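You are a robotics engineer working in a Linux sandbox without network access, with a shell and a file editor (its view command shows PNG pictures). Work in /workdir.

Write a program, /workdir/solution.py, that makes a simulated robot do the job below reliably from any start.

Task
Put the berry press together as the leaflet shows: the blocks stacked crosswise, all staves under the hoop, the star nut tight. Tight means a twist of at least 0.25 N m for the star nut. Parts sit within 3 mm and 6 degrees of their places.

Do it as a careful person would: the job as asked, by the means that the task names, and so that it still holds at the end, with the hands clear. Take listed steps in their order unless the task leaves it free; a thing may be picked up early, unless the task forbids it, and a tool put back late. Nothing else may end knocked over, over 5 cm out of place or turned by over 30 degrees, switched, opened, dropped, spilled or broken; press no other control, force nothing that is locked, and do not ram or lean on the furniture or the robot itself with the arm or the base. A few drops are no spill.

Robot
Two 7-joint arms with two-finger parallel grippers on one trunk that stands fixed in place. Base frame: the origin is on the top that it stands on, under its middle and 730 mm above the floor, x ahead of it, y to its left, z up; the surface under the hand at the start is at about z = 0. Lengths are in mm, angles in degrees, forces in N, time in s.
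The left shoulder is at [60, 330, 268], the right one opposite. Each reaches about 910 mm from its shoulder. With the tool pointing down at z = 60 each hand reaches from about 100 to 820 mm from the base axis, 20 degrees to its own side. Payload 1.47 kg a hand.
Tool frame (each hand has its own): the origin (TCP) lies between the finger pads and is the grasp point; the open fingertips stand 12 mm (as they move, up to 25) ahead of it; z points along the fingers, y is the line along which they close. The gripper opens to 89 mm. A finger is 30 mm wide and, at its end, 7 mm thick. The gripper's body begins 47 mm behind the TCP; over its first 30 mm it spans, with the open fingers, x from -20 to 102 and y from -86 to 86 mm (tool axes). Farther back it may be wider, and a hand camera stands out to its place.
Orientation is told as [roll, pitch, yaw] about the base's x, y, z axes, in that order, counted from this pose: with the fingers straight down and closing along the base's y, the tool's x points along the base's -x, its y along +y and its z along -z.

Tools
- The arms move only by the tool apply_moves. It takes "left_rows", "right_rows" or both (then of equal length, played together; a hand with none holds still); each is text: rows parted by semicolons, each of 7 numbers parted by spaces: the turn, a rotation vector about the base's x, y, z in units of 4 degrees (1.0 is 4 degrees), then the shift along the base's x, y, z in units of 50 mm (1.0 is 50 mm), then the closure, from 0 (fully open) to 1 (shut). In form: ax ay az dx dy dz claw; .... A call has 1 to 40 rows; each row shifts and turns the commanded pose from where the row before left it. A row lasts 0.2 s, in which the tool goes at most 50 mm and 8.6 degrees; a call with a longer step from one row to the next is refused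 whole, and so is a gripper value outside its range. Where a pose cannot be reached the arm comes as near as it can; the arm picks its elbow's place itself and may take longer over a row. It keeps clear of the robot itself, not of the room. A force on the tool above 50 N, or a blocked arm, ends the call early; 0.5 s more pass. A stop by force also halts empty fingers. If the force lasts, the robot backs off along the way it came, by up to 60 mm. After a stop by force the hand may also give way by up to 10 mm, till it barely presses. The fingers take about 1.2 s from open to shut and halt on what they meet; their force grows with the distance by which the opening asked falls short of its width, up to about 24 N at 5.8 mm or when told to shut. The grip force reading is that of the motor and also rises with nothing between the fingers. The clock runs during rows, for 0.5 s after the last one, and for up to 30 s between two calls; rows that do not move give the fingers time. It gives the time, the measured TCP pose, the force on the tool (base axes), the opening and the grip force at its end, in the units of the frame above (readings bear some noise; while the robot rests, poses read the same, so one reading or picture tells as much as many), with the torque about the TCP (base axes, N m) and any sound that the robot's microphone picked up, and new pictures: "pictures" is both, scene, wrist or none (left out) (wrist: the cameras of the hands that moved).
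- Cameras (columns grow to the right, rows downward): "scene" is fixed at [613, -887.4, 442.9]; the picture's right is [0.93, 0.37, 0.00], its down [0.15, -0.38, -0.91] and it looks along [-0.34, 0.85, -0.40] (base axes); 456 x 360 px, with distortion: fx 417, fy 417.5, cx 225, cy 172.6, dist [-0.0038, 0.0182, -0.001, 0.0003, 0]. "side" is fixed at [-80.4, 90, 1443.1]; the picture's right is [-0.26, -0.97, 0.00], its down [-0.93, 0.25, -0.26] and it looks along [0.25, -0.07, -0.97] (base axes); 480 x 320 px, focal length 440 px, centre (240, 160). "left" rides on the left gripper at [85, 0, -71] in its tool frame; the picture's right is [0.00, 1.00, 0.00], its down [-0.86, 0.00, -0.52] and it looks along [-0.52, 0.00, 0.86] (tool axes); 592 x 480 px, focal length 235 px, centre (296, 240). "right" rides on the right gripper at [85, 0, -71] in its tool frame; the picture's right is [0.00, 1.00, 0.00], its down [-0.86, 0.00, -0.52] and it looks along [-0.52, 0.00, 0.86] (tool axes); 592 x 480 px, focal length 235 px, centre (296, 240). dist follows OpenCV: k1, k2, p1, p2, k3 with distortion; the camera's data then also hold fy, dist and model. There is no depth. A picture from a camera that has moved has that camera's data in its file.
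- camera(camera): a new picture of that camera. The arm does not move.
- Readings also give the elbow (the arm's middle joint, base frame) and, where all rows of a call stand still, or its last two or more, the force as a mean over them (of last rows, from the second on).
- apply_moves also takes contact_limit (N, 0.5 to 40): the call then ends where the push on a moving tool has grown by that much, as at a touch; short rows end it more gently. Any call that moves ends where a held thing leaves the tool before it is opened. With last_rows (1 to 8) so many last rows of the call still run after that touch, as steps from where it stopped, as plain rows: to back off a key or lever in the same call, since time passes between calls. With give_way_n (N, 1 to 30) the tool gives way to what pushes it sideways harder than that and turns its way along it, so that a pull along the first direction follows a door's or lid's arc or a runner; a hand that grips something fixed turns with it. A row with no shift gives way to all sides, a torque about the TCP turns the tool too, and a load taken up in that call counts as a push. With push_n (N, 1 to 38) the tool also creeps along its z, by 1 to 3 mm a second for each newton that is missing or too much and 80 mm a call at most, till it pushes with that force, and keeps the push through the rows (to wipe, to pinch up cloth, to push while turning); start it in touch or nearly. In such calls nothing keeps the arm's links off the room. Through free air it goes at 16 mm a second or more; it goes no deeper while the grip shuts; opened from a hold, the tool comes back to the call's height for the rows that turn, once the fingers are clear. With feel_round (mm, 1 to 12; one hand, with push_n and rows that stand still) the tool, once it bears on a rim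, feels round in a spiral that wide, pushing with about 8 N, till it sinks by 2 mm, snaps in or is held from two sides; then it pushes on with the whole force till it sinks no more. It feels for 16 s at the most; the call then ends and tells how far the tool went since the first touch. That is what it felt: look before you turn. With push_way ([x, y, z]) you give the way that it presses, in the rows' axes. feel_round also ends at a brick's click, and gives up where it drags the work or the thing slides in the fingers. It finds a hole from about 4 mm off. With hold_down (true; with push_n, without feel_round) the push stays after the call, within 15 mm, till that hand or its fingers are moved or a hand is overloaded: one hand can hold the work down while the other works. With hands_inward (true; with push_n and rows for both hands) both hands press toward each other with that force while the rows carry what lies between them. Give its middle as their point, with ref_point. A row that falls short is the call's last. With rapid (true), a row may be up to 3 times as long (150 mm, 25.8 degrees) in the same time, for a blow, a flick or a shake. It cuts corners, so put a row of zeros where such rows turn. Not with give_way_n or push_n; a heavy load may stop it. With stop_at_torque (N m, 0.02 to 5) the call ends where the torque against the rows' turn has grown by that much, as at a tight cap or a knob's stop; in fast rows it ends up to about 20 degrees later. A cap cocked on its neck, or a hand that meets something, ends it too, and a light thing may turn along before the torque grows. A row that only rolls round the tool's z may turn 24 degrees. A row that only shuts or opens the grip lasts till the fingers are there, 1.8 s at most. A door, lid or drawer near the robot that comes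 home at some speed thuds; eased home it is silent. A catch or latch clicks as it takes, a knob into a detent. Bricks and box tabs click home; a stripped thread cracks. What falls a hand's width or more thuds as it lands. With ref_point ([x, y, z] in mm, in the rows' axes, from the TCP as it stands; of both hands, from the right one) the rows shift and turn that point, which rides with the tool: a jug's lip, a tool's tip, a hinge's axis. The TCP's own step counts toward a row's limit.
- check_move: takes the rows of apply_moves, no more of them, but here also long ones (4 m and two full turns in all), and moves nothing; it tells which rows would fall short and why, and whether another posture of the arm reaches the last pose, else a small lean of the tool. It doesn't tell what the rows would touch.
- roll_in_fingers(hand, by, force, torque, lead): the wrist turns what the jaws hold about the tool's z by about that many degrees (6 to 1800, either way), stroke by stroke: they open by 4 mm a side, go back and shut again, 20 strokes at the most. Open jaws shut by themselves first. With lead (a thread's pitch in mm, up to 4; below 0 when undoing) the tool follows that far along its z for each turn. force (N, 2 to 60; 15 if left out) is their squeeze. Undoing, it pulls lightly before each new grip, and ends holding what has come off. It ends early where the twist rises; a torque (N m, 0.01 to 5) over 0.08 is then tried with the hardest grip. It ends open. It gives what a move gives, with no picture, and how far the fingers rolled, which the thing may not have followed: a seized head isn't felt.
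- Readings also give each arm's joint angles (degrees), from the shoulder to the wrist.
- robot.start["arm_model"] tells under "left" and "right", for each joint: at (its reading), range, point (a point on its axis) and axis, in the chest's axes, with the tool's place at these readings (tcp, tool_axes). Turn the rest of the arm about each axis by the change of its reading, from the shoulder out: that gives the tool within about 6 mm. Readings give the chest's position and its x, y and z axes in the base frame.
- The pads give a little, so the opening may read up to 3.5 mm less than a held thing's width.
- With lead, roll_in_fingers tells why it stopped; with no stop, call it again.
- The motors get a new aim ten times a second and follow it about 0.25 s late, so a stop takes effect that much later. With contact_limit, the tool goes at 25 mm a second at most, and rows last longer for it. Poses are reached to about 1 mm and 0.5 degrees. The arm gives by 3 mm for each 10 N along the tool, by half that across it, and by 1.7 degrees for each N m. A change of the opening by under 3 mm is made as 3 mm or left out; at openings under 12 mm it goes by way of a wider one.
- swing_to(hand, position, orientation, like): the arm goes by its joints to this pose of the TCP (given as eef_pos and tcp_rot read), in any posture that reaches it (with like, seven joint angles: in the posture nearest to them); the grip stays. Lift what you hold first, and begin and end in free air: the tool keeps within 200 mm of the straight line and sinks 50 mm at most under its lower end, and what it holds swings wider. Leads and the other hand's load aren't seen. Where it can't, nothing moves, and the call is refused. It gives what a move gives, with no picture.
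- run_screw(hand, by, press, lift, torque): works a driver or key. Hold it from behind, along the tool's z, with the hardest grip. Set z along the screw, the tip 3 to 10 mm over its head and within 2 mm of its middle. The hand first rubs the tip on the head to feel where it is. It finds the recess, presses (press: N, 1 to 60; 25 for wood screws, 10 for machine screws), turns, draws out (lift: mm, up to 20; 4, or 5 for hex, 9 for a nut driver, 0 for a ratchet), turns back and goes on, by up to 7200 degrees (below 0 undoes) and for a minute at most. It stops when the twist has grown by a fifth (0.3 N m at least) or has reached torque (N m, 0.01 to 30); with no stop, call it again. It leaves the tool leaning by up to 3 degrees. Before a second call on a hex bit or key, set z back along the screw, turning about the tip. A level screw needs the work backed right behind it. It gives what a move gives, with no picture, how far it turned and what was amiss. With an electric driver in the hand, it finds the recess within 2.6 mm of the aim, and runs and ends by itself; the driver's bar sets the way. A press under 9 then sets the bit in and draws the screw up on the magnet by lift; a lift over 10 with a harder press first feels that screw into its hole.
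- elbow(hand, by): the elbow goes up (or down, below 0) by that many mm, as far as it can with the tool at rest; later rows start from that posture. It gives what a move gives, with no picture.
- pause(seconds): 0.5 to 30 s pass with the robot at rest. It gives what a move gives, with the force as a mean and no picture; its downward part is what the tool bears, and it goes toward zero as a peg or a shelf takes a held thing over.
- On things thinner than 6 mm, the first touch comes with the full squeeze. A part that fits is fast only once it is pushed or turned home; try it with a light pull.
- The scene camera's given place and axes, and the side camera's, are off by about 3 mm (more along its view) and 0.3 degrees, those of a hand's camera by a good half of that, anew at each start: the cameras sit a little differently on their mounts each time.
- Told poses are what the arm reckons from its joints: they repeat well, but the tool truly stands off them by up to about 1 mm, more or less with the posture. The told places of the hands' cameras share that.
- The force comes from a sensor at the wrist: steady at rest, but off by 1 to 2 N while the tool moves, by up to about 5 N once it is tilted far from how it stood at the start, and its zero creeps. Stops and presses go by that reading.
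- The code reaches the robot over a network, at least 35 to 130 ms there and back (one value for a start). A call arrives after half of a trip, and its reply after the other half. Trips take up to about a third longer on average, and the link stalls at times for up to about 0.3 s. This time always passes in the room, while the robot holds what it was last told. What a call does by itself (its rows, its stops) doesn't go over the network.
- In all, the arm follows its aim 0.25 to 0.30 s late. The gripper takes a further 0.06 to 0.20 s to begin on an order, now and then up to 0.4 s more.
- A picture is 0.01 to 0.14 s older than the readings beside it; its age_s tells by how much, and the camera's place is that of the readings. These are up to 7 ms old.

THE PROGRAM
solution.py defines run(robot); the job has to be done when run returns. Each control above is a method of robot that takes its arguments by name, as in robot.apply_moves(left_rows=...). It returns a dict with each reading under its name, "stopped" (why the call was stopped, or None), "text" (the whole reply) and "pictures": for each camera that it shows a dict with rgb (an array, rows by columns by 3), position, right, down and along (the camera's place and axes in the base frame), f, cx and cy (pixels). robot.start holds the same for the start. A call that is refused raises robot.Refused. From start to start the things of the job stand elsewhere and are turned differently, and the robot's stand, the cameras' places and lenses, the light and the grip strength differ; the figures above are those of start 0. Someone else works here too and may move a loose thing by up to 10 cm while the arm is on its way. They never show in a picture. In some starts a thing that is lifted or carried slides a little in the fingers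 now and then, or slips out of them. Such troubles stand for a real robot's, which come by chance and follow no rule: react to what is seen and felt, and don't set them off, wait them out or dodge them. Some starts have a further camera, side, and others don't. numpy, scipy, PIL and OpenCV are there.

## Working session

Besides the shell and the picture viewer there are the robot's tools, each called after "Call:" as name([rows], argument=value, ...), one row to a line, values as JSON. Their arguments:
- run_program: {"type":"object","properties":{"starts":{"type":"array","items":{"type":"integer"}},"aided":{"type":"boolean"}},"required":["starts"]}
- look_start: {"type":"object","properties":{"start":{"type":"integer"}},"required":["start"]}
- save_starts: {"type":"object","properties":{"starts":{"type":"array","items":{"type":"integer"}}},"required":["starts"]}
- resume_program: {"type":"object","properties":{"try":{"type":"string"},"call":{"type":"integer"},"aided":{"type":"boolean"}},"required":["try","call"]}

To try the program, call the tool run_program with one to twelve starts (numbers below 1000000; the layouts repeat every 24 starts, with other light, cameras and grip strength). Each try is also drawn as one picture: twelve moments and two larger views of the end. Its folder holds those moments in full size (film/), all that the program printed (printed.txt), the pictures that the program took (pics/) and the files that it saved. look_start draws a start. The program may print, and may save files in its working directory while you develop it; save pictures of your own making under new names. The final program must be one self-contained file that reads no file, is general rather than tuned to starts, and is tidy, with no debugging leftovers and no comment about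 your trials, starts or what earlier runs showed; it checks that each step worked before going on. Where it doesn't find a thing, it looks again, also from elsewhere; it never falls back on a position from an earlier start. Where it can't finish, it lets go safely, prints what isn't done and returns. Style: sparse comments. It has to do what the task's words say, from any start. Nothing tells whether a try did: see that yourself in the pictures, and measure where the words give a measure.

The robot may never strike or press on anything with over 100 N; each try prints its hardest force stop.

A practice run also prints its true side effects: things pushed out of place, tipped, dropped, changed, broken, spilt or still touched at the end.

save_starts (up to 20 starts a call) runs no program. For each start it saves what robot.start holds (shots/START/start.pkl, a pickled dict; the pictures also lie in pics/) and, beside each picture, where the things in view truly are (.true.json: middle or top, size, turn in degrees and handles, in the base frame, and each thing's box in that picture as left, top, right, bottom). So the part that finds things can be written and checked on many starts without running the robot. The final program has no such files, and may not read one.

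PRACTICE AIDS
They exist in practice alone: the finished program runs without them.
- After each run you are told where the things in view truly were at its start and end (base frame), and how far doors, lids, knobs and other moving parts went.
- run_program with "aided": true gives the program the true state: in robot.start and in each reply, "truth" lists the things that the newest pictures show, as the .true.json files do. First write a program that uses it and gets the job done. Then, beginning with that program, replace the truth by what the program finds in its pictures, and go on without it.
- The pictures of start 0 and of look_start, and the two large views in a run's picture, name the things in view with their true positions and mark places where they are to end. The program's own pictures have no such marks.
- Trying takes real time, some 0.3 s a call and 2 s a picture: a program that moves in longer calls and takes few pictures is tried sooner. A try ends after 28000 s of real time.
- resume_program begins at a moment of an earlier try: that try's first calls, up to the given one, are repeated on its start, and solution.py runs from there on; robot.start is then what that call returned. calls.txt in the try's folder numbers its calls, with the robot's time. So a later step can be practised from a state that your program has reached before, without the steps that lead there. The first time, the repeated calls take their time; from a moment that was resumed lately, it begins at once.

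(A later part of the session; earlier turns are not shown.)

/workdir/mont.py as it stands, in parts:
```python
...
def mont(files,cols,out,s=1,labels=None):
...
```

```bash
cd /workdir && cat pl.py mont.py | head -80; ls runs/060_start311 | head; python pl.py 060_start311 900 1430 | awk 'NR%1==0' | head -330 | cut -c1-110
```

```text
import json,glob,os,sys
run,a,b=sys.argv[1],int(sys.argv[2]),int(sys.argv[3])
fs=sorted(glob.glob(f'/workdir/runs/{run}/pics/*.json'),key=lambda f:int(os.path.basename(f).split('_')[0]))
fs=[f for f in fs if not os.path.basename(f).startswith('000')]
cams=[l.split() for l in open(f'/workdir/runs/{run}/calls.txt') if 'camera' in l]
print(len(fs),len(cams))
for f,c in zip(fs,cams):
    n=int(os.path.basename(f).split('_')[0])
    if a<=n<=b:
        d=json.load(open(f)); print(os.path.basename(f)[:-5],'call',c[0],c[1],[round(x) for x in d['position']],[round(x,2) for x in d['along']])
import cv2,numpy as np,sys
def mont(files,cols,out,s=1,labels=None):
    ims=[cv2.imread(f) if isinstance(f,str) else f for f in files]
    ims=[cv2.resize(i,None,fx=s,fy=s,interpolation=cv2.INTER_CUBIC if s>1 else cv2.INTER_AREA) if i is not None else np.zeros((10,10,3),np.uint8) for i in ims]
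    h=max(i.shape[0] for i in ims);w=max(i.shape[1] for i in ims)
    rows=(len(ims)+cols-1)//cols
    M=np.zeros((rows*h,cols*w,3),np.uint8)
    for k,i in enumerate(ims):
        i=i.copy()
        if labels: cv2.putText(i,str(labels[k]),(5,20),0,0.6,(0,255,0),2)
        M[k//cols*h:k//cols*h+i.shape[0],k%cols*w:k%cols*w+i.shape[1]]=i
    cv2.imwrite(out,M)
calls.txt
film
film.png
pics
printed.txt
solution.py
1313 1313
902_right call 851 986.9 [239, -270, 330] [-0.07, -0.0, -1.0]
905_right call 854 988.4 [239, -130, 329] [-0.07, -0.01, -1.0]
908_right call 857 990.5 [399, -131, 329] [0.33, 0.0, -0.95]
911_right call 860 992.1 [399, -271, 329] [0.33, 0.0, -0.94]
914_right call 863 994.5 [399, -410, 329] [0.33, -0.0, -0.94]
917_right call 866 995.8 [520, -409, 329] [0.1, -0.0, -0.99]
920_right call 869 998.1 [519, -270, 329] [0.11, -0.0, -0.99]
923_right call 872 999.7 [519, -130, 330] [0.11, -0.01, -0.99]
929_left call 877 1037.7 [134, 149, 300] [-0.11, -0.06, -0.99]
931_left call 879 1043.1 [134, 150, 181] [-0.11, -0.06, -0.99]
937_left call 885 1055.6 [289, 12, 271] [0.0, 0.52, -0.86]
939_left call 887 1060.3 [289, 12, 169] [0.01, 0.51, -0.86]
944_left call 892 1067.4 [289, 12, 209] [0.01, 0.51, -0.86]
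950_left call 898 1073.2 [291, 370, 198] [-0.93, -0.15, -0.34]
952_left call 900 1078.2 [291, 370, 88] [-0.93, -0.15, -0.34]
959_left call 906 1089.6 [290, -64, 216] [0.0, 0.88, -0.48]
961_left call 908 1095.1 [290, -64, 114] [-0.0, 0.87, -0.49]
967_left call 914 1102.5 [290, -63, 157] [-0.0, 0.87, -0.49]
972_left call 919 1106.9 [191, 93, 303] [0.54, -0.1, -0.84]
975_left call 922 1109.8 [289, 175, 304] [0.0, -0.55, -0.84]
978_left call 925 1115.2 [387, 92, 305] [-0.54, -0.1, -0.84]
981_left call 928 1118.4 [290, -24, 306] [0.0, 0.29, -0.96]
984_left call 931 1120.0 [289, 76, 317] [0.01, -0.15, -0.99]
987_left call 934 1125.8 [239, 410, 329] [-0.07, 0.0, -1.0]
990_left call 937 1127.3 [239, 270, 328] [-0.07, 0.0, -1.0]
993_left call 940 1128.8 [239, 129, 329] [-0.07, 0.0, -1.0]
996_left call 943 1130.8 [400, 130, 328] [0.32, -0.0, -0.95]
999_left call 946 1132.3 [399, 270, 329] [0.33, -0.0, -0.95]
1002_left call 949 1133.8 [399, 411, 329] [0.33, -0.0, -0.95]
1005_left call 952 1135.4 [519, 410, 329] [0.1, -0.0, -0.99]
1008_left call 955 1137.7 [519, 271, 329] [0.1, 0.0, -0.99]
1011_left call 958 1139.4 [519, 130, 328] [0.1, 0.0, -0.99]
1015_right call 962 1146.1 [240, -409, 329] [-0.07, -0.01, -1.0]
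1019_right call 965 1147.7 [239, -269, 329] [-0.06, -0.0, -1.0]
1022_right call 968 1149.4 [239, -129, 329] [-0.06, -0.0, -1.0]
1025_right call 971 1151.5 [400, -129, 329] [0.33, -0.0, -0.94]
1028_right call 974 1153.1 [399, -270, 329] [0.33, -0.0, -0.94]
1031_right call 977 1154.6 [399, -410, 329] [0.33, -0.0, -0.94]
1034_right call 980 1156.0 [519, -410, 328] [0.11, -0.0, -0.99]
1037_right call 983 1157.5 [519, -269, 329] [0.11, -0.0, -0.99]
1040_right call 986 1159.2 [519, -130, 329] [0.11, -0.0, -0.99]
1044_left call 990 1172.9 [191, 92, 304] [0.54, -0.09, -0.84]
1047_left call 993 1175.6 [290, 176, 305] [-0.0, -0.55, -0.84]
1050_left call 996 1178.4 [388, 92, 304] [-0.54, -0.1, -0.84]
1053_left call 999 1181.6 [289, -23, 306] [0.0, 0.29, -0.96]
1056_left call 1002 1183.1 [289, 77, 317] [0.0, -0.15, -0.99]
1059_left call 1005 1188.7 [198, 482, 328] [-0.14, 0.07, -0.99]
1062_left call 1008 1190.3 [199, 341, 328] [-0.13, 0.08, -0.99]
1065_left call 1011 1191.8 [199, 200, 328] [-0.13, 0.08, -0.99]
1068_left call 1014 1193.3 [199, 50, 329] [-0.13, 0.08, -0.99]
1071_left call 1017 1194.9 [329, 50, 329] [0.02, -0.01, -1.0]
1074_left call 1020 1196.6 [329, 201, 329] [0.02, -0.01, -1.0]
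1077_left call 1023 1198.1 [329, 341, 329] [0.02, -0.01, -1.0]
1080_left call 1026 1199.6 [329, 481, 329] [0.02, -0.01, -1.0]
1083_left call 1029 1201.4 [479, 481, 329] [0.24, -0.14, -0.96]
1086_left call 1032 1202.9 [479, 340, 329] [0.24, -0.14, -0.96]
1089_left call 1035 1204.5 [479, 200, 328] [0.24, -0.14, -0.96]
1092_left call 1038 1206.2 [478, 50, 328] [0.24, -0.14, -0.96]
1097_right call 1042 1211.6 [199, -481, 329] [-0.13, -0.08, -0.99]
1100_right call 1045 1213.1 [199, -341, 329] [-0.13, -0.08, -0.99]
1103_right call 1048 1214.8 [199, -200, 330] [-0.13, -0.08, -0.99]
1106_right call 1051 1216.5 [199, -50, 330] [-0.13, -0.08, -0.99]
1109_right call 1054 1218.1 [330, -51, 329] [0.02, 0.01, -1.0]
1112_right call 1057 1219.6 [330, -201, 330] [0.02, 0.01, -1.0]
1115_right call 1060 1221.2 [330, -341, 329] [0.02, 0.01, -1.0]
1118_right call 1063 1222.7 [329, -481, 330] [0.02, 0.01, -1.0]
1121_right call 1066 1224.6 [480, -480, 330] [0.24, 0.14, -0.96]
1124_right call 1069 1226.9 [478, -341, 329] [0.24, 0.14, -0.96]
1127_right call 1072 1228.6 [479, -200, 328] [0.24, 0.14, -0.96]
1130_right call 1075 1230.2 [479, -50, 328] [0.24, 0.14, -0.96]
1134_left call 1079 1258.9 [279, 451, 329] [-0.27, -0.19, -0.95]
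1137_left call 1082 1260.5 [279, 301, 329] [-0.26, -0.19, -0.95]
1140_left call 1085 1262.0 [279, 151, 328] [-0.26, -0.18, -0.95]
1143_left call 1088 1268.7 [279, 20, 329] [-0.26, -0.19, -0.95]
1146_left call 1091 1271.2 [420, 21, 329] [0.54, 0.38, -0.75]
1149_left call 1094 1272.8 [420, 151, 328] [0.54, 0.38, -0.76]
1153_left call 1097 1274.5 [420, 301, 329] [0.54, 0.37, -0.76]
1156_left call 1100 1276.8 [420, 449, 329] [0.54, 0.38, -0.76]
1160_right call 1104 1286.8 [278, -451, 329] [-0.26, 0.18, -0.95]
1163_right call 1107 1288.5 [278, -300, 328] [-0.26, 0.18, -0.95]
1166_right call 1110 1290.0 [278, -150, 329] [-0.26, 0.18, -0.95]
1169_right call 1113 1296.8 [279, -21, 330] [-0.27, 0.19, -0.95]
1172_right call 1116 1300.0 [419, -21, 328] [0.54, -0.38, -0.75]
1175_right call 1119 1301.8 [419, -151, 328] [0.54, -0.38, -0.75]
1178_right call 1122 1304.1 [420, -300, 328] [0.54, -0.38, -0.75]
1181_right call 1125 1305.7 [420, -451, 329] [0.54, -0.38, -0.75]
1188_right call 1131 1347.7 [-12, -232, 309] [0.22, -0.09, -0.97]
1190_right call 1133 1353.1 [-11, -233, 192] [0.22, -0.09, -0.97]
1215_right call 1145 1385.7 [242, 248, 309] [-0.2, 0.11, -0.97]
1217_right call 1147 1392.7 [241, 252, 168] [-0.21, 0.11, -0.97]
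1222_right call 1152 1399.3 [241, 252, 212] [-0.2, 0.11, -0.97]
1231_left call 1160 1418.3 [320, 208, 217] [-0.77, 0.42, -0.48]
1233_left call 1162 1423.4 [321, 208, 107] [-0.77, 0.42, -0.48]
1239_left call 1168 1432.4 [318, 325, 218] [-0.76, -0.44, -0.49]
1241_left call 1170 1439.0 [318, 324, 70] [-0.76, -0.44, -0.49]
1246_left call 1175 1445.8 [319, 324, 108] [-0.76, -0.43, -0.48]
1252_left call 1181 1453.4 [199, 292, 300] [0.01, -0.02, -1.0]
1254_left call 1183 1458.6 [199, 292, 186] [0.01, -0.02, -1.0]
1260_left call 1189 1469.1 [342, 76, 300] [-0.02, 0.0, -1.0]
1262_left call 1191 1473.0 [342, 76, 219] [-0.02, 0.0, -1.0]
1267_left call 1196 1479.9 [341, 78, 260] [-0.02, -0.01, -1.0]
1274_right call 1203 1490.4 [300, -103, 240] [-0.77, 0.06, -0.63]
1277_right call 1205 1495.5 [300, -104, 130] [-0.77, 0.07, -0.63]
1283_right call 1211 1505.7 [307, 200, 240] [-0.64, 0.44, -0.63]
1285_right call 1213 1513.0 [307, 201, 92] [-0.64, 0.44, -0.63]
1290_right call 1218 1520.2 [306, 200, 129] [-0.64, 0.44, -0.63]
1298_left call 1226 1533.9 [216, 268, 305] [-0.13, -0.2, -0.97]
1300_left call 1228 1539.1 [216, 268, 191] [-0.14, -0.2, -0.97]
1307_left call 1235 1551.9 [266, 532, 188] [-0.49, -0.84, -0.24]
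1309_left call 1237 1558.6 [266, 532, 36] [-0.49, -0.84, -0.24]
1314_left call 1242 1565.0 [266, 533, 77] [-0.49, -0.84, -0.24]
1320_left call 1248 1569.2 [262, 530, 214] [-0.43, -0.76, -0.48]
1323_left call 1250 1574.5 [262, 530, 100] [-0.43, -0.76, -0.48]
1332_left call 1259 1587.4 [385, 76, 214] [-0.88, 0.0, -0.48]
1334_left call 1261 1591.2 [385, 77, 135] [-0.88, 0.0, -0.48]
1339_left call 1266 1597.7 [384, 77, 176] [-0.88, 0.0, -0.48]
1346_right call 1273 1605.9 [398, -36, 263] [-0.37, -0.37, -0.85]
1348_right call 1275 1611.1 [399, -36, 151] [-0.37, -0.37, -0.85]
1354_right call 1281 1620.4 [332, 150, 263] [-0.26, -0.45, -0.86]
1356_right call 1283 1622.3 [331, 148, 233] [-0.26, -0.45, -0.86]
1360_right call 1287 1631.1 [332, 148, 252] [-0.26, -0.45, -0.86]
1367_left call 1294 1640.2 [461, 93, 340] [0.09, 0.51, -0.85]
1369_left call 1296 1645.6 [461, 93, 222] [0.09, 0.51, -0.86]
1375_left call 1302 1655.3 [391, 44, 340] [-0.31, 0.41, -0.86]
1378_left call 1304 1660.6 [391, 45, 229] [-0.3, 0.42, -0.86]
1382_left call 1308 1667.8 [391, 45, 260] [-0.3, 0.42, -0.86]
1387_right call 1313 1675.8 [447, -164, 341] [0.01, -0.52, -0.86]
1389_right call 1315 1680.8 [447, -164, 231] [0.01, -0.52, -0.86]
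1395_right call 1321 1690.9 [391, 107, 341] [-0.31, -0.42, -0.85]
1397_right call 1323 1695.6 [390, 104, 246] [-0.31, -0.42, -0.85]
1402_right call 1328 1703.7 [389, 105, 277] [-0.3, -0.42, -0.86]
1406_right call 1332 1707.4 [418, -109, 341] [0.01, -0.52, -0.86]
1408_right call 1334 1712.5 [418, -109, 231] [0.01, -0.52, -0.85]
1414_right call 1340 1722.9 [389, 40, 341] [-0.49, -0.16, -0.86]
1416_right call 1342 1728.1 [389, 40, 230] [-0.49, -0.16, -0.86]
1421_right call 1347 1736.2 [389, 41, 259] [-0.49, -0.17, -0.86]
1426_left call 1352 1741.9 [571, 465, 340] [-0.48, -0.19, -0.86]
1428_left call 1354 1747.3 [570, 466, 222] [-0.48, -0.19, -0.85]
```

```bash
cd /workdir && cat src/f_plan.py
```

```text
# ---------------------------------------------------------------- grasps

class Grasp:
    """The hand's pose in a thing's frame. A final grasp may also set the thing into the press."""

    def __init__(self, pose, width, cost=0.0, final=True):
        self.pose, self.width, self.cost, self.final = pose, width, cost, final


def pinches(anchor, closing, tilts, depth, width, cost=0.0, final=True, down=-EZ):
    """Grasps with the fingertips so deep past the anchor, leaning by each tilt."""
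    for tilt in tilts:
        approach = turn(closing, tilt) @ down
        R = np.c_[np.cross(closing, approach), closing, approach]
        yield Grasp(hand_at(vec(*anchor) + depth * approach, R, width), width, cost, final)


def both_ways(*values):
    return sorted({sign * value for value in values for sign in (1, -1)})


def stave_grasps():
    yield from pinches((0, 0, 39), EY, [0], 11, 12)
    yield from pinches((0, 0, 39), EY, both_ways(12, 24), 11, 12, 2)
    for z, cost in ((28, 2), (12, 3), (40, 5)):
        yield from pinches((0, 0, z), EY, both_ways(30, 45, 60, 90), 4, 12, cost, False)
        yield from pinches((0, 0, z), EX, both_ways(0, 15, 30, 45), 4, 31, cost, False)
        for tilt in both_ways(30, 45, 60, 90):
            above = (13.5 * np.cos(np.radians(tilt)) - 3.5) * np.sign(tilt)
            yield from pinches((0, -above, z), EX, [tilt], 0, 31, cost + 1, False)


def block_grasps():
    for depth, cost in ((3, 0), (-2, 1.5)):
        yield from pinches((0, 0, 0), EX, both_ways(0, 15, 30, 45, 60), depth, 74, cost)
        yield from pinches((0, 0, 0), EX, both_ways(75, 90), depth, 74, cost + 3, False)
        for x in both_ways(0, 12, 24):
            yield from pinches((x, 0, 0), EY, both_ways(0, 15, 30, 45), depth, 22, cost + (x / 9) ** 2, abs(x) < 20)
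    for x, side in itertools.product(both_ways(0, 20), (1, -1)):
        yield from pinches((x, 0, 0), EZ, both_ways(0, 20, 40), -1, 26, 2, False, side * EY)
        yield from pinches((x, -9 * side, 0), EZ, both_ways(40), 0, 26, 6, False, side * EY)


def plate_grasps():
    for side, closing in itertools.product((1, -1), (EY, -EY)):
        yield from pinches((28 * side, 25, 10), closing, [0], 0, 48.3)
        yield from pinches((0, 25.5, 10), closing, [20 * side], 0, 50, 1, False)


def plate_shoves():
    """A finger's corner set into the notch, or shut fingers set by the rim, each with the way that it pushes."""
    for closing, anchor in itertools.product((EY, -EY), ((0, 33.5, 29.6), (0, 37, 31.6))):
        for grasp in pinches(anchor, closing, (45, -45), 15, 54, anchor[1] / 2):
            yield grasp, 35 * EY
    for a, side, (tilt, radius) in itertools.product((25, 90, 155), (1, -1), ((0, 71), (30, 77), (45, 85))):
        for grasp in pinches(polar(radius, a, 10), polar(side, a - 90), [side * tilt], 0, 0):
            yield grasp, polar(-45, a)


def nut_grasps():
    yield from pinches((0, 0, 32), EY, [0], 0, 44)
    for closing, across, width in ((EY, EX, 44), (EX, EY, 49.5)):
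        yield from pinches((0, 0, 38), closing, both_ways(20, 30, 45, 60, 90), 9, width, 2, False)
        yield from pinches((0, 0, 12), closing, both_ways(120, 135, 150, 180), 2, 26, 2, False)
        for end in (EZ, -EZ):
            yield from pinches((0, 0, 23.5), end, (0, 15), 3, NUT_HEIGHT, 4, False, across)


def spins(step):
    return [Pose(R=turn(EZ, yaw)) for yaw in range(0, 360, step)]


def flips(height):
    return [Pose(), Pose(height * EZ, turn(EY, 180))]


GRASPS = {STRAINER: [*pinches((-2.6, 0, 12), EY, [30], 0, 21), *pinches((2.6, 0, 12), EY, [-30], 0, 21, 3)],
          DISC: [*pinches((0, 0, 2.5), EY, [0], 0, 58),
                 *pinches((-6, 0, 7), EY, [20], 0, 58, 3), *pinches((6, 0, 7), EY, [-20], 0, 58, 3)],
          HOOP: [*pinches((0, 66, 2), EY, [0], 0, 23), *pinches((0, 66, 2), -EY, [0], 0, 23)],
          PLATE: [*plate_grasps()], BLOCK: [*block_grasps()], STAVE: [*stave_grasps()], NUT: [*nut_grasps()]}
SHOVES = {PLATE: [*plate_shoves()]}
DRAGS = {PLATE: [*pinches((0, 32, 19), EX, [0], 0, 0), *pinches((0, 32, 19), -EX, [0], 0, 0)]}
ROUND = (STRAINER, DISC, HOOP, NUT)
SPINS = {STRAINER: spins(15), PLATE: spins(360), BLOCK: spins(180), DISC: spins(15),
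         STAVE: spins(180), HOOP: spins(12), NUT: spins(60)}
FLIPS = {PLATE: flips(16), BLOCK: flips(0), DISC: flips(10), STAVE: flips(0)}


def twins(thing):
    """All the poses in which the thing looks as it does."""
    return [thing.pose @ flip @ spin for flip in FLIPS.get(thing.shape, [Pose()]) for spin in SPINS[thing.shape]]


def misfit(thing, seat):
    """How far the thing is from a seat, in mm and in degrees."""
    pose = min(twins(thing), key=lambda twin: twin.gap(seat)[1])
    distance = norm(pose(thing.shape.middle) - seat(thing.shape.middle))
    return distance, angle(pose.R[:, 2], seat.R[:, 2]) if thing.shape in ROUND else pose.gap(seat)[1]


# ---------------------------------------------------------------- planning

NEAR, CRUISE = 50.0, 168.0
STEEPEST, STEEPEST_IN_PRESS = 63.0, 35.0


def backed_off(hand, by=NEAR):
    """The hand drawn back as steeply as the thing between its fingers allows."""
    return hand.shifted(by * unit(EZ - hand.R[:, 1] * hand.R[2, 1]))


def raised(hand, carried=np.empty((0, 3))):
    """The hand lifted until it, and the points that it carries, pass over everything on the mat."""
    lowest = hand(np.r_[hand_corners(20).reshape(-1, 3), carried])[:, 2].min()
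    return hand.shifted(EZ * max(0, CRUISE - lowest))


def hand_gap(points, hand, opening, offsets=np.zeros((1, 3))):
    """The least distance between the points and the hand, when that is shifted by each of the offsets."""
    middles, halves = hand_boxes(opening)
    points = points[norm(points[:, :2] - hand(vec(20, 0, -70))[:2]) < 170]
    local = hand.local(points - offsets[:, None]).reshape(-1, 3)
    low, high = (middles - halves).min(0) - 30, (middles + halves).max(0) + 30
    local = local[((local > low) & (local < high)).all(1)].astype(np.float32)
    gaps = [30.0]
    for middle, half in zip(middles.astype(np.float32), halves.astype(np.float32)):
        near = local[np.abs(local[:, 2] - middle[2]) < half[2] + min(gaps)]
        gaps.append(box_distance(near - middle, half).min(initial=30))
    return min(gaps)


def steepest(pose):
    return STEEPEST_IN_PRESS if isinstance(pose, Goal) else STEEPEST


def crowding(gap, margin):
    return 25 * max(0, 1 - gap / (6 + 2 * margin)) ** 2


class Way:
    """A way down to a hand pose that has been checked for room."""

    def __init__(self, pose, grasp, cost):
        self.pose, self.grasp, self.cost = pose, grasp, cost
        self.hand = pose @ grasp.pose
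        self.opening = self.gap = self.top = self.joints = None


class Move:
    def __init__(self, arm, thing, pick, put):
        self.arm, self.thing, self.pick, self.put = arm, thing, pick, put
        self.cost = pick.cost + pick.grasp.cost + put.cost


class Shove:
    def __init__(self, arm, thing, pick, by):
        self.arm, self.thing, self.pick, self.by = arm, thing, pick, by


class Drag:
    def __init__(self, arm, thing, pick, goal):
        self.arm, self.thing, self.pick, self.goal = arm, thing, pick, goal


class Space:
    """What one arm has to keep clear of."""

    def __init__(self, arm, points, scene):
        self.arm, self.points, self.scene = arm, points, scene

    def tall(self):
        return cKDTree(self.points[self.points[:, 2] > 100])

    def ground_gap(self, hand, width):
        tip = reach(width)
        rounded = (-15, 4), (-12, 0), (0, 0), (12, 0), (15, 4)
        ends = [(x, side * (width / 2 + 3), tip - back) for x, back in rounded for side in (-1, 1)]
        points = hand(np.r_[ends, hand_corners(width)[2:].reshape(-1, 3)])
        return (points[:, 2] - self.scene.ground(points)).min()

    def gap(self, hand, width, opening):
        """The room round the open hand on its way down, and round the fingers as they close."""
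        near = backed_off(hand)
        rise = np.arange(0, raised(near).t[2] - near.t[2] + 25, 25)
        offsets = np.r_[np.linspace(0, near.t - hand.t, 4, endpoint=False), near.t - hand.t + np.outer(rise, EZ)]
        return min(hand_gap(self.points, hand, opening, offsets), hand_gap(self.points, hand, width))

    def gap_along(self, path):
        """The least room round the hand and its load on a straight way through these poses."""
        steps = [a.toward(b, share) for a, b in zip(path, path[1:]) for share in np.linspace(0.1, 1, 10)]
        load = cKDTree(self.points).query([step(self.arm.carried) for step in steps], distance_upper_bound=30)[0]
        return min(load.min(), *(hand_gap(self.points, step, self.arm.opening) for step in steps))

    def link_gap(self, joints):
        return self.tall.query(links(self.arm.chain.forward(joints)[2])[:, -8:])[0].min(1) - LINK_RADIUS

    def ways(self, poses, grasp, shape):
        """Those ways to these poses of a thing in which the hand points down enough."""
        ways = []
        for pose in poses:
            R = pose.R @ grasp.pose.R
            tilt = angle(R[:, 2], -EZ)
            if tilt < steepest(pose) and abs(R[2, 1]) < 0.45:
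                way = Way(pose, grasp, tilt / 15 + (tilt / 50) ** 4 + 3 * max(0, -R[2, 0]) + 10 * abs(R[2, 1]))
                if self.ground_gap(way.hand, grasp.width) > 1.2 and not self.arm.shuns(way.hand):
                    way.top = raised(backed_off(way.hand), grasp.pose.local(shape.skin))
                    ways.append(way)
        return ways

    def within_reach(self, ways):
        if not ways:
            return []
        high, high_ok = self.arm.chain.solve([way.top for way in ways])
        low, low_ok = self.arm.chain.solve([way.hand for way in ways], high, 0)
        gaps = self.link_gap(low)
        for way, joints, strain, gap in zip(ways, high, np.maximum(strains(high), strains(low)), gaps):
            from_column = norm((way.hand.t - self.arm.chain.points[0])[:2])
            way.joints = joints
            way.cost += strain + crowding(gap, 6) + 0.7 * max(0, 130 - from_column)
        ok = high_ok & low_ok & (gaps > 0) & (np.abs(high - low).max(1) < 70) & (low[:, 3] < 171)
        return sorted(itertools.compress(ways, ok), key=lambda way: way.cost)

    def clear(self, way, widenings, margin):
        """Chooses how far to open the fingers and adds the cost of that; false if there is no room."""
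        best = np.inf
        for extra, cost in widenings:
            if cost < best:
                opening = min(FULL_OPENING, way.grasp.width + extra)
                gap = self.gap(way.hand, way.grasp.width, opening)
                if gap >= margin and cost + crowding(gap, margin) < best:
                    best, way.opening, way.gap = cost + crowding(gap, margin), opening, gap
        way.cost += best
        return np.isfinite(best)


def strains(joints):
    """A cost for postures near a joint's end, at full stretch or with the wrist straight."""
    q = np.abs(joints)
    excess = np.c_[(q[:, 6] - 120) / 25, (q[:, 4] - 100) / 30, (q[:, 3] - 158) / 5,
                   (60 - q[:, 3]) / 12, (30 - joints[:, 5]) / 10]
    return np.sum(np.maximum(excess, 0) ** 2, 1) + q[:, 6] / 180 + q[:, 0] / 90


PICK_WIDENINGS = ((22, 0), (15, 1), (9, 5))
PUT_WIDENINGS = ((12, 0), (7, 1))


def best_put(space, shape, grasp, goals, margin):
    best = None
    for way in space.within_reach(space.ways(goals, grasp, shape)):
        if best and way.cost > best.cost - 1:
            break
        if space.clear(way, PUT_WIDENINGS, margin) and (not best or way.cost < best.cost):
            best = way
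    return best


def best_move(space, thing, goals, grasps, margin, put_margin, limit):
    """The cheapest way for this arm to take the thing to one of the goals, if there is one under the limit."""
    poses, best, puts = twins(thing), None, {}
    grasps = [grasp for grasp in grasps
              if any((goal.R @ grasp.pose.R)[2, 2] < -np.cos(np.radians(steepest(goal))) for goal in goals)]
    picks = [way for grasp in grasps for way in space.ways(poses, grasp, thing.shape)]
    for pick in sorted(space.within_reach(picks), key=lambda way: way.cost + way.grasp.cost):
        grasp = pick.grasp
        if pick.cost + grasp.cost + min((put.cost for put in puts.values() if put), default=0) > limit:
            break
        if puts.get(grasp, True) and space.clear(pick, PICK_WIDENINGS, margin) and pick.cost + grasp.cost < limit:
            if grasp not in puts:
                puts[grasp] = best_put(space, thing.shape, grasp, goals, put_margin)
            if puts[grasp] and pick.cost + grasp.cost + puts[grasp].cost < limit:
                best = Move(space.arm, thing, pick, puts[grasp])
                limit = best.cost - 0.5
    return best


def lying(R):
    """The nearest turn in which one of the thing's axes is upright."""
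    k = np.abs(R[2]).argmax()
    axis = R[:, k] * np.sign(R[2, k])
    return turn(np.cross(axis, EZ), angle(axis, EZ)) @ R


def upright(thing):
    return max(twin.R[2, 2] for twin in twins(thing)) > 0.9


def resting(shape, spot, R):
    """The poses in which a shape that is turned by R, and then about the vertical, rests on a spot."""
    lift = spot - R @ shape.middle
    lift[2] = spot[2] - (shape.skin @ R[2]).min()
    return [Pose(lift, R).turned(turn(EZ, yaw), spot) for yaw in range(0, 360, 30)]


class Planner:
    """Chooses the next thing to carry, and how."""

    def __init__(self, arms, scene):
        self.arms, self.scene = arms, scene

    def space(self, arm, without=(), self_gap=SELF_GAP):
        other, = (a for a in self.arms if a is not arm)
        skins = [thing.skin for thing in self.scene.things if thing not in without]
        return Space(arm, np.concatenate(skins + [other.home_skin(self_gap)]), self.scene)

    def spots(self, thing):
        """Free places on the mat, the roomiest and nearest first."""
        grid = self.scene.mat.pose(vec(*itertools.product(range(-120, 131, 10), range(-380, 381, 10), [MAT])))
        others = [t for t in self.scene.things if t is not thing and t.shape is not UNDERLAY]
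        taken = np.concatenate([t.skin for t in others] + [[t.middle for t in others]])
        room = cKDTree(taken[:, :2]).query(grid[:, :2])[0] - np.abs(thing.shape.skin[:, :2]).max()
        liking = np.minimum(room, 65) - norm(grid - thing.middle) / 40
        liking[room < 10] = -np.inf
        spots = []
        while len(spots) < 6 and np.isfinite(liking.max()):
            spots.append(grid[liking.argmax()])
            liking[norm(grid - spots[-1]) < 100] = -np.inf
        return spots

    def covering(self, thing, without=()):
        """The loose things that lie over this one."""
        points = thing.pose(thing.shape.core)
        return [other for other in self.scene.parts if other is not thing and other not in without
                and hidden(points + 300 * EZ, points, [other]).any()]

    def cheapest(self, things, goals, grasps, margins, without=()):
        best = None
        for thing in things:
            if self.covering(thing, without):
                continue
            for arm in sorted(self.arms, key=lambda arm: -arm.side * thing.middle[1]):
                space = self.space(arm, [thing, *without])
                best = best_move(space, thing, goals, grasps, *margins, best.cost - 0.5 if best else np.inf) or best
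            if best and best.cost < 7:
                break
        return best

    def to_seat(self, things, goals, margin, without=()):
        grasps = [grasp for grasp in GRASPS[things[0].shape] if grasp.final]
        return self.cheapest(things, goals, grasps, (margin, 0.3), without)

    def aside(self, thing, margin, turns, goals=(), without=()):
        """A move to a free place; with goals, to one from which the thing can go on toward them."""
        for R in turns:
            for spot in self.spots(thing):
                poses = resting(thing.shape, spot, R)
                for _ in range(3):
                    move = self.cheapest([thing], poses, GRASPS[thing.shape], (margin, 3), without)
                    if not move:
                        break
                    if not goals or self.goes_on(thing, move.put.pose, goals, without):
                        return move
                    poses = [pose for pose in poses if pose.gap(move.put.pose)[1] > 40]
        return None

    def goes_on(self, thing, pose, goals, without):
        real, thing.pose = thing.pose, pose
        if upright(thing):
            move = self.to_seat([thing], goals, 3, without)
        else:
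            move = self.aside(thing, 3, [np.eye(3)], (), without)
        thing.pose = real
        return move and move.cost < 25

    @staticmethod
    def turns(thing):
        """The ways to put the thing down: upright, as it lies, or halfway round if it is upside down."""
        R = lying(thing.pose.R)
        if upright(thing):
            return [np.eye(3)]
        return [np.eye(3), turn(EX, 90) if R[2, 2] < -0.9 else R]

    def next_move(self, things, goals, margin):
        """A move to a seat, or else one that makes it possible."""
        move = self.to_seat(things, goals, margin)
        if move and move.cost < 16:
            return move
        for thing in sorted(things, key=lambda thing: -thing.skin[:, 2].max()):
            if not upright(thing) and thing.moves < 6:
                turning = self.aside(thing, margin, [np.eye(3)], goals)
                if turning and (not move or turning.cost < move.cost):
                    return turning
        for thing in things:
            move = move or thing.moves < 6 and (self.make_room(thing, goals, margin) or self.shove(thing, margin))
        return move

    def shove(self, thing, margin):
        """A push along the ground that frees a thing which cannot be taken where it lies."""
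        shoves = []
        for arm, (grasp, by) in itertools.product(self.arms, SHOVES.get(thing.shape, ()) if upright(thing) else ()):
            space = self.space(arm, [thing])
            for way in space.within_reach(space.ways(twins(thing), grasp, thing.shape)):
                step = way.pose.R @ by * (1, 1, 0)
                way.opening, way.gap = grasp.width, space.gap(way.hand, grasp.width, grasp.width)
                free = cKDTree(space.points[space.points[:, 2] > MAT + 1]).query(thing.skin + step)[0].min()
                if min(way.gap, free - 3, space.gap(way.hand.shifted(step), grasp.width, grasp.width)) >= margin:
                    way.cost += grasp.cost + crowding(way.gap, margin)
                    shoves.append(Shove(arm, thing, way, step))
        return min(shoves, key=lambda shove: shove.pick.cost, default=None)

    def make_room(self, thing, goals, margin, depth=2):
        """A move that puts the thing aside, or one of those that stand in the way of that."""
        move = self.aside(thing, margin, self.turns(thing), goals)
        if move or not depth:
            return move
        neighbours = sorted((t for t in self.scene.parts if t is not thing and not t.seat and t.moves < 4),
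                            key=lambda t: norm(t.middle - thing.middle))[:5]
        for without in [[t] for t in neighbours] + [neighbours + self.covering(thing)]:
            wanted = goals and self.to_seat([thing], goals, margin, without)
            wanted = wanted or self.aside(thing, margin, self.turns(thing), (), without)
            for blocker in self.blockers(wanted, margin) if wanted else ():
                move = self.make_room(blocker, (), margin, depth - 1)
                if move:
                    return move
        return None

    def blockers(self, move, margin):
        def in_the_way(thing):
            space = Space(move.arm, thing.skin, self.scene)
            return any(space.gap(way.hand, way.grasp.width, way.opening) < margin + 3 for way in (move.pick, move.put))

        loose = [thing for thing in self.scene.parts if thing is not move.thing and not thing.seat]
        return self.covering(move.thing) + [thing for thing in loose if in_the_way(thing)]

    def clear_press(self, intruders, stage, margin):
        """A move that takes a stray part in the press to its seat, or out."""
        goals = self.scene.goals(stage)
        for thing in intruders:
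            move = thing.shape is stage.shape and (
                self.drag(thing, goals, margin) or len(intruders) == 1 and self.to_seat([thing], goals, margin))
            move = move or self.aside(thing, margin, self.turns(thing))
            if move:
                return move
        return None

    def drag(self, thing, goals, margin):
        """A move that slides a part, which lies flat at the height of its seats, into the nearest of them."""
        pose, goal = min(itertools.product(twins(thing), goals), key=lambda pair: pair[0].gap(pair[1])[1])
        level = flat(*pose.t[:2], goal.t[2] - goal.stage.drop, heading(pose.R[:, 0]))
        if np.greater(level.gap(pose), (3.5, 5)).any() or self.covering(thing):
            return None
        drags = []
        for arm, grasp in itertools.product(self.arms, DRAGS.get(thing.shape, ())):
            space = self.space(arm, [thing])
            drags += [Drag(arm, thing, way, goal) for way in space.within_reach(space.ways([level], grasp, thing.shape))
                      if space.clear(way, [(0, 0)], margin - 2)]
        return min(drags, key=lambda drag: drag.pick.cost, default=None)

    def put_down(self, arm, goals):
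        """A way to put the load down as it now sits in the fingers: at a goal, or aside, or back where it lay."""
        thing, space, taken = arm.load, self.space(arm, [arm.load]), arm.taken
        grasp, hanging = Grasp(arm.hold.inv(), arm.width + 1), taken.hand @ arm.hold
        stances = (np.eye(3), 0), (lying(hanging.R), 0), (hanging.R, 6)
        places = [resting(thing.shape, spot + lift * EZ, R) for R, lift in stances for spot in self.spots(thing)]
        for poses in [goals] + places:
            way = best_put(space, thing.shape, grasp, poses, 0.3)
            if way:
                return way
        way = Way(hanging, grasp, 0)
        way.opening, way.top, way.joints = taken.opening, taken.top, taken.joints
        return way
```

```bash
cd /workdir && python - <<'E'
from mont import mont
ns=[987,1002,1059,1080,1083,1134,1156,1307,1309]
mont([f'runs/060_start311/pics/{n}_left.png' for n in ns],3,'v/m.png',0.9,ns)
E
cat runs/060_start311/printed.txt; sed -n 1228,1252p runs/060_start311/calls.txt | cut -c1-200
```

```text
Stopped: no headway with the staves.
Not done: staves, hoop, star nut, tightening the star nut
1228 1539.1 s camera
1229 1542.3 s apply_moves
1230 1544.1 s apply_moves
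1231 1546.9 s apply_moves
1232 1549.4 s swing_to
1233 1551.8 s swing_to
1234 1551.8 s check_move
1235 1551.9 s camera
1236 1558.6 s apply_moves
1237 1558.6 s camera
1238 1561.0 s apply_moves
1239 1562.1 s apply_moves
1240 1563.2 s apply_moves
1241 1565.0 s apply_moves
1242 1565.0 s camera
1243 1565.2 s check_move
1244 1566.6 s apply_moves
1245 1568.0 s apply_moves
1246 1569.2 s swing_to
1247 1569.2 s check_move
1248 1569.2 s camera
1249 1574.4 s apply_moves
1250 1574.5 s camera
1251 1577.7 s apply_moves
1252 1579.7 s apply_moves
```

View /workdir/v/m.png

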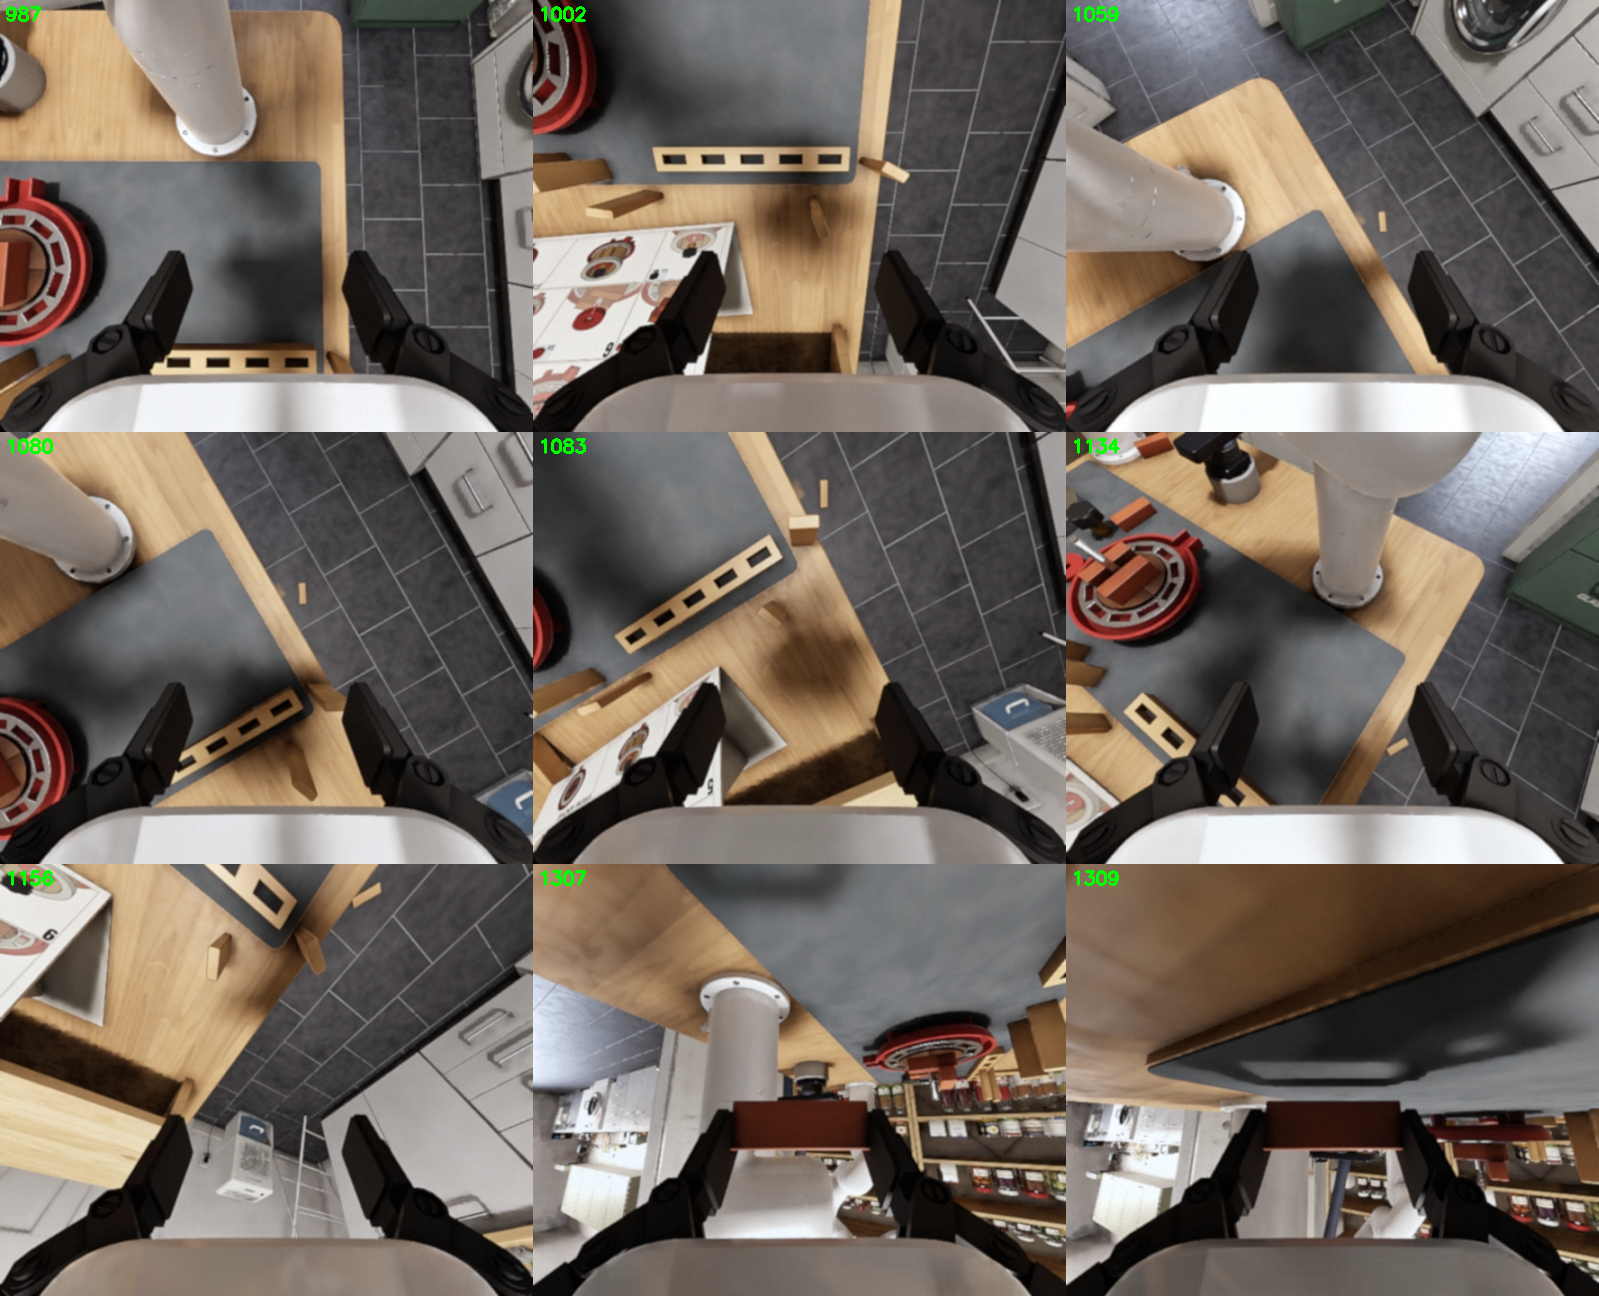

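```bash
cd /workdir && python pl.py 060_start311 0 990 | grep _left | awk '{gsub(/[\[\],]/,""); if ($6>250) print}' | cut -c1-100
```

```text
005_left call 4 6.8 239 410 328 -0.06 -0.0 -1.0
008_left call 7 8.3 239 270 328 -0.06 -0.0 -1.0
018_left call 16 13.3 399 271 328 0.33 -0.0 -0.95
021_left call 19 14.8 400 411 328 0.33 -0.0 -0.95
108_left call 92 104.2 520 412 327 0.1 0.0 -0.99
111_left call 95 105.8 520 271 327 0.11 0.0 -0.99
161_left call 137 205.1 340 523 270 -0.0 -0.52 -0.86
163_left call 139 210.2 340 523 160 -0.0 -0.52 -0.85
183_left call 157 239.1 261 558 235 -0.38 -0.68 -0.63
186_left call 159 244.2 262 558 125 -0.38 -0.68 -0.63
199_left call 171 265.4 238 411 329 -0.06 -0.0 -1.0
202_left call 174 267.0 237 270 328 -0.06 0.0 -1.0
212_left call 183 272.1 398 271 328 0.33 -0.0 -0.94
215_left call 186 273.7 398 411 328 0.33 -0.0 -0.94
218_left call 189 275.0 518 411 328 0.11 0.0 -0.99
221_left call 192 276.7 517 270 328 0.11 0.0 -0.99
260_left call 229 306.8 348 504 270 -0.25 -0.46 -0.85
262_left call 231 311.9 348 505 160 -0.25 -0.46 -0.85
271_left call 239 325.8 200 481 329 -0.13 0.07 -0.99
274_left call 242 327.3 200 341 329 -0.13 0.08 -0.99
289_left call 257 335.1 329 341 329 0.02 -0.01 -1.0
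292_left call 260 336.8 329 482 328 0.02 -0.01 -1.0
296_left call 263 338.6 480 480 329 0.24 -0.14 -0.96
299_left call 266 340.1 479 341 330 0.24 -0.14 -0.96
363_left call 328 400.8 281 451 329 -0.27 -0.19 -0.95
367_left call 331 402.3 281 300 329 -0.27 -0.18 -0.95
382_left call 346 416.0 419 302 328 0.54 0.37 -0.75
385_left call 349 417.5 420 452 328 0.54 0.37 -0.75
416_left call 378 467.5 240 410 330 -0.07 -0.0 -1.0
419_left call 381 469.2 239 270 329 -0.07 -0.0 -1.0
428_left call 390 474.2 399 271 329 0.33 -0.0 -0.94
431_left call 393 475.8 400 410 329 0.33 -0.0 -0.94
434_left call 396 477.3 519 410 330 0.11 -0.0 -0.99
437_left call 399 478.8 519 269 328 0.11 0.0 -0.99
475_left call 435 532.3 287 564 270 0.06 -0.52 -0.85
477_left call 437 537.4 286 563 159 0.06 -0.52 -0.85
516_left call 474 588.5 239 411 329 -0.07 -0.01 -1.0
519_left call 477 590.1 239 270 329 -0.07 0.0 -1.0
528_left call 486 595.1 398 271 329 0.32 -0.0 -0.95
531_left call 489 596.6 399 410 329 0.32 -0.0 -0.95
534_left call 492 598.1 519 410 329 0.1 0.0 -0.99
537_left call 495 599.6 518 269 329 0.11 0.0 -0.99
588_left call 545 651.4 198 480 328 -0.13 0.07 -0.99
591_left call 548 653.0 199 340 328 -0.13 0.08 -0.99
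607_left call 563 660.8 329 341 328 0.02 -0.01 -1.0
610_left call 566 662.3 328 481 328 0.02 -0.01 -1.0
613_left call 569 664.1 479 480 329 0.24 -0.14 -0.96
616_left call 572 665.6 479 340 329 0.24 -0.14 -0.96
664_left call 619 716.1 279 451 328 -0.27 -0.18 -0.95
667_left call 622 717.8 279 300 328 -0.26 -0.19 -0.95
683_left call 637 732.5 420 300 328 0.54 0.38 -0.75
686_left call 640 734.0 419 451 329 0.54 0.38 -0.75
727_left call 680 811.2 199 480 329 -0.14 0.08 -0.99
730_left call 683 812.8 199 339 328 -0.13 0.08 -0.99
745_left call 698 820.6 330 340 329 0.01 -0.01 -1.0
748_left call 701 822.1 330 481 329 0.01 -0.01 -1.0
751_left call 704 823.9 480 480 329 0.24 -0.14 -0.96
754_left call 707 825.4 479 340 330 0.24 -0.14 -0.96
819_left call 770 892.3 279 450 329 -0.26 -0.18 -0.95
822_left call 773 893.8 279 300 329 -0.26 -0.18 -0.95
837_left call 788 907.7 420 302 328 0.54 0.37 -0.76
840_left call 791 910.1 420 450 328 0.54 0.38 -0.75
870_left call 820 964.2 240 411 329 -0.07 -0.0 -1.0
873_left call 823 965.9 239 269 329 -0.07 0.0 -1.0
883_left call 832 971.7 400 270 329 0.33 -0.0 -0.94
886_left call 835 973.2 399 410 329 0.33 -0.01 -0.94
889_left call 838 975.4 519 410 329 0.11 0.0 -0.99
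892_left call 841 976.9 519 270 329 0.1 0.0 -0.99
950_left call 898 1073.2 291 370 198 -0.93 -0.15 -0.34
952_left call 900 1078.2 291 370 88 -0.93 -0.15 -0.34
987_left call 934 1125.8 239 410 329 -0.07 0.0 -1.0
990_left call 937 1127.3 239 270 328 -0.07 0.0 -1.0
```

```bash
cd /workdir && python - <<'E'
from mont import mont
ns=['005','161','163','183','186','199','260','262','271','416','475','477','516','588','727','870']
mont([f'runs/060_start311/pics/{n}_left.png' for n in ns],4,'v/m.png',0.75,ns)
E
```

```text
(no output)
```

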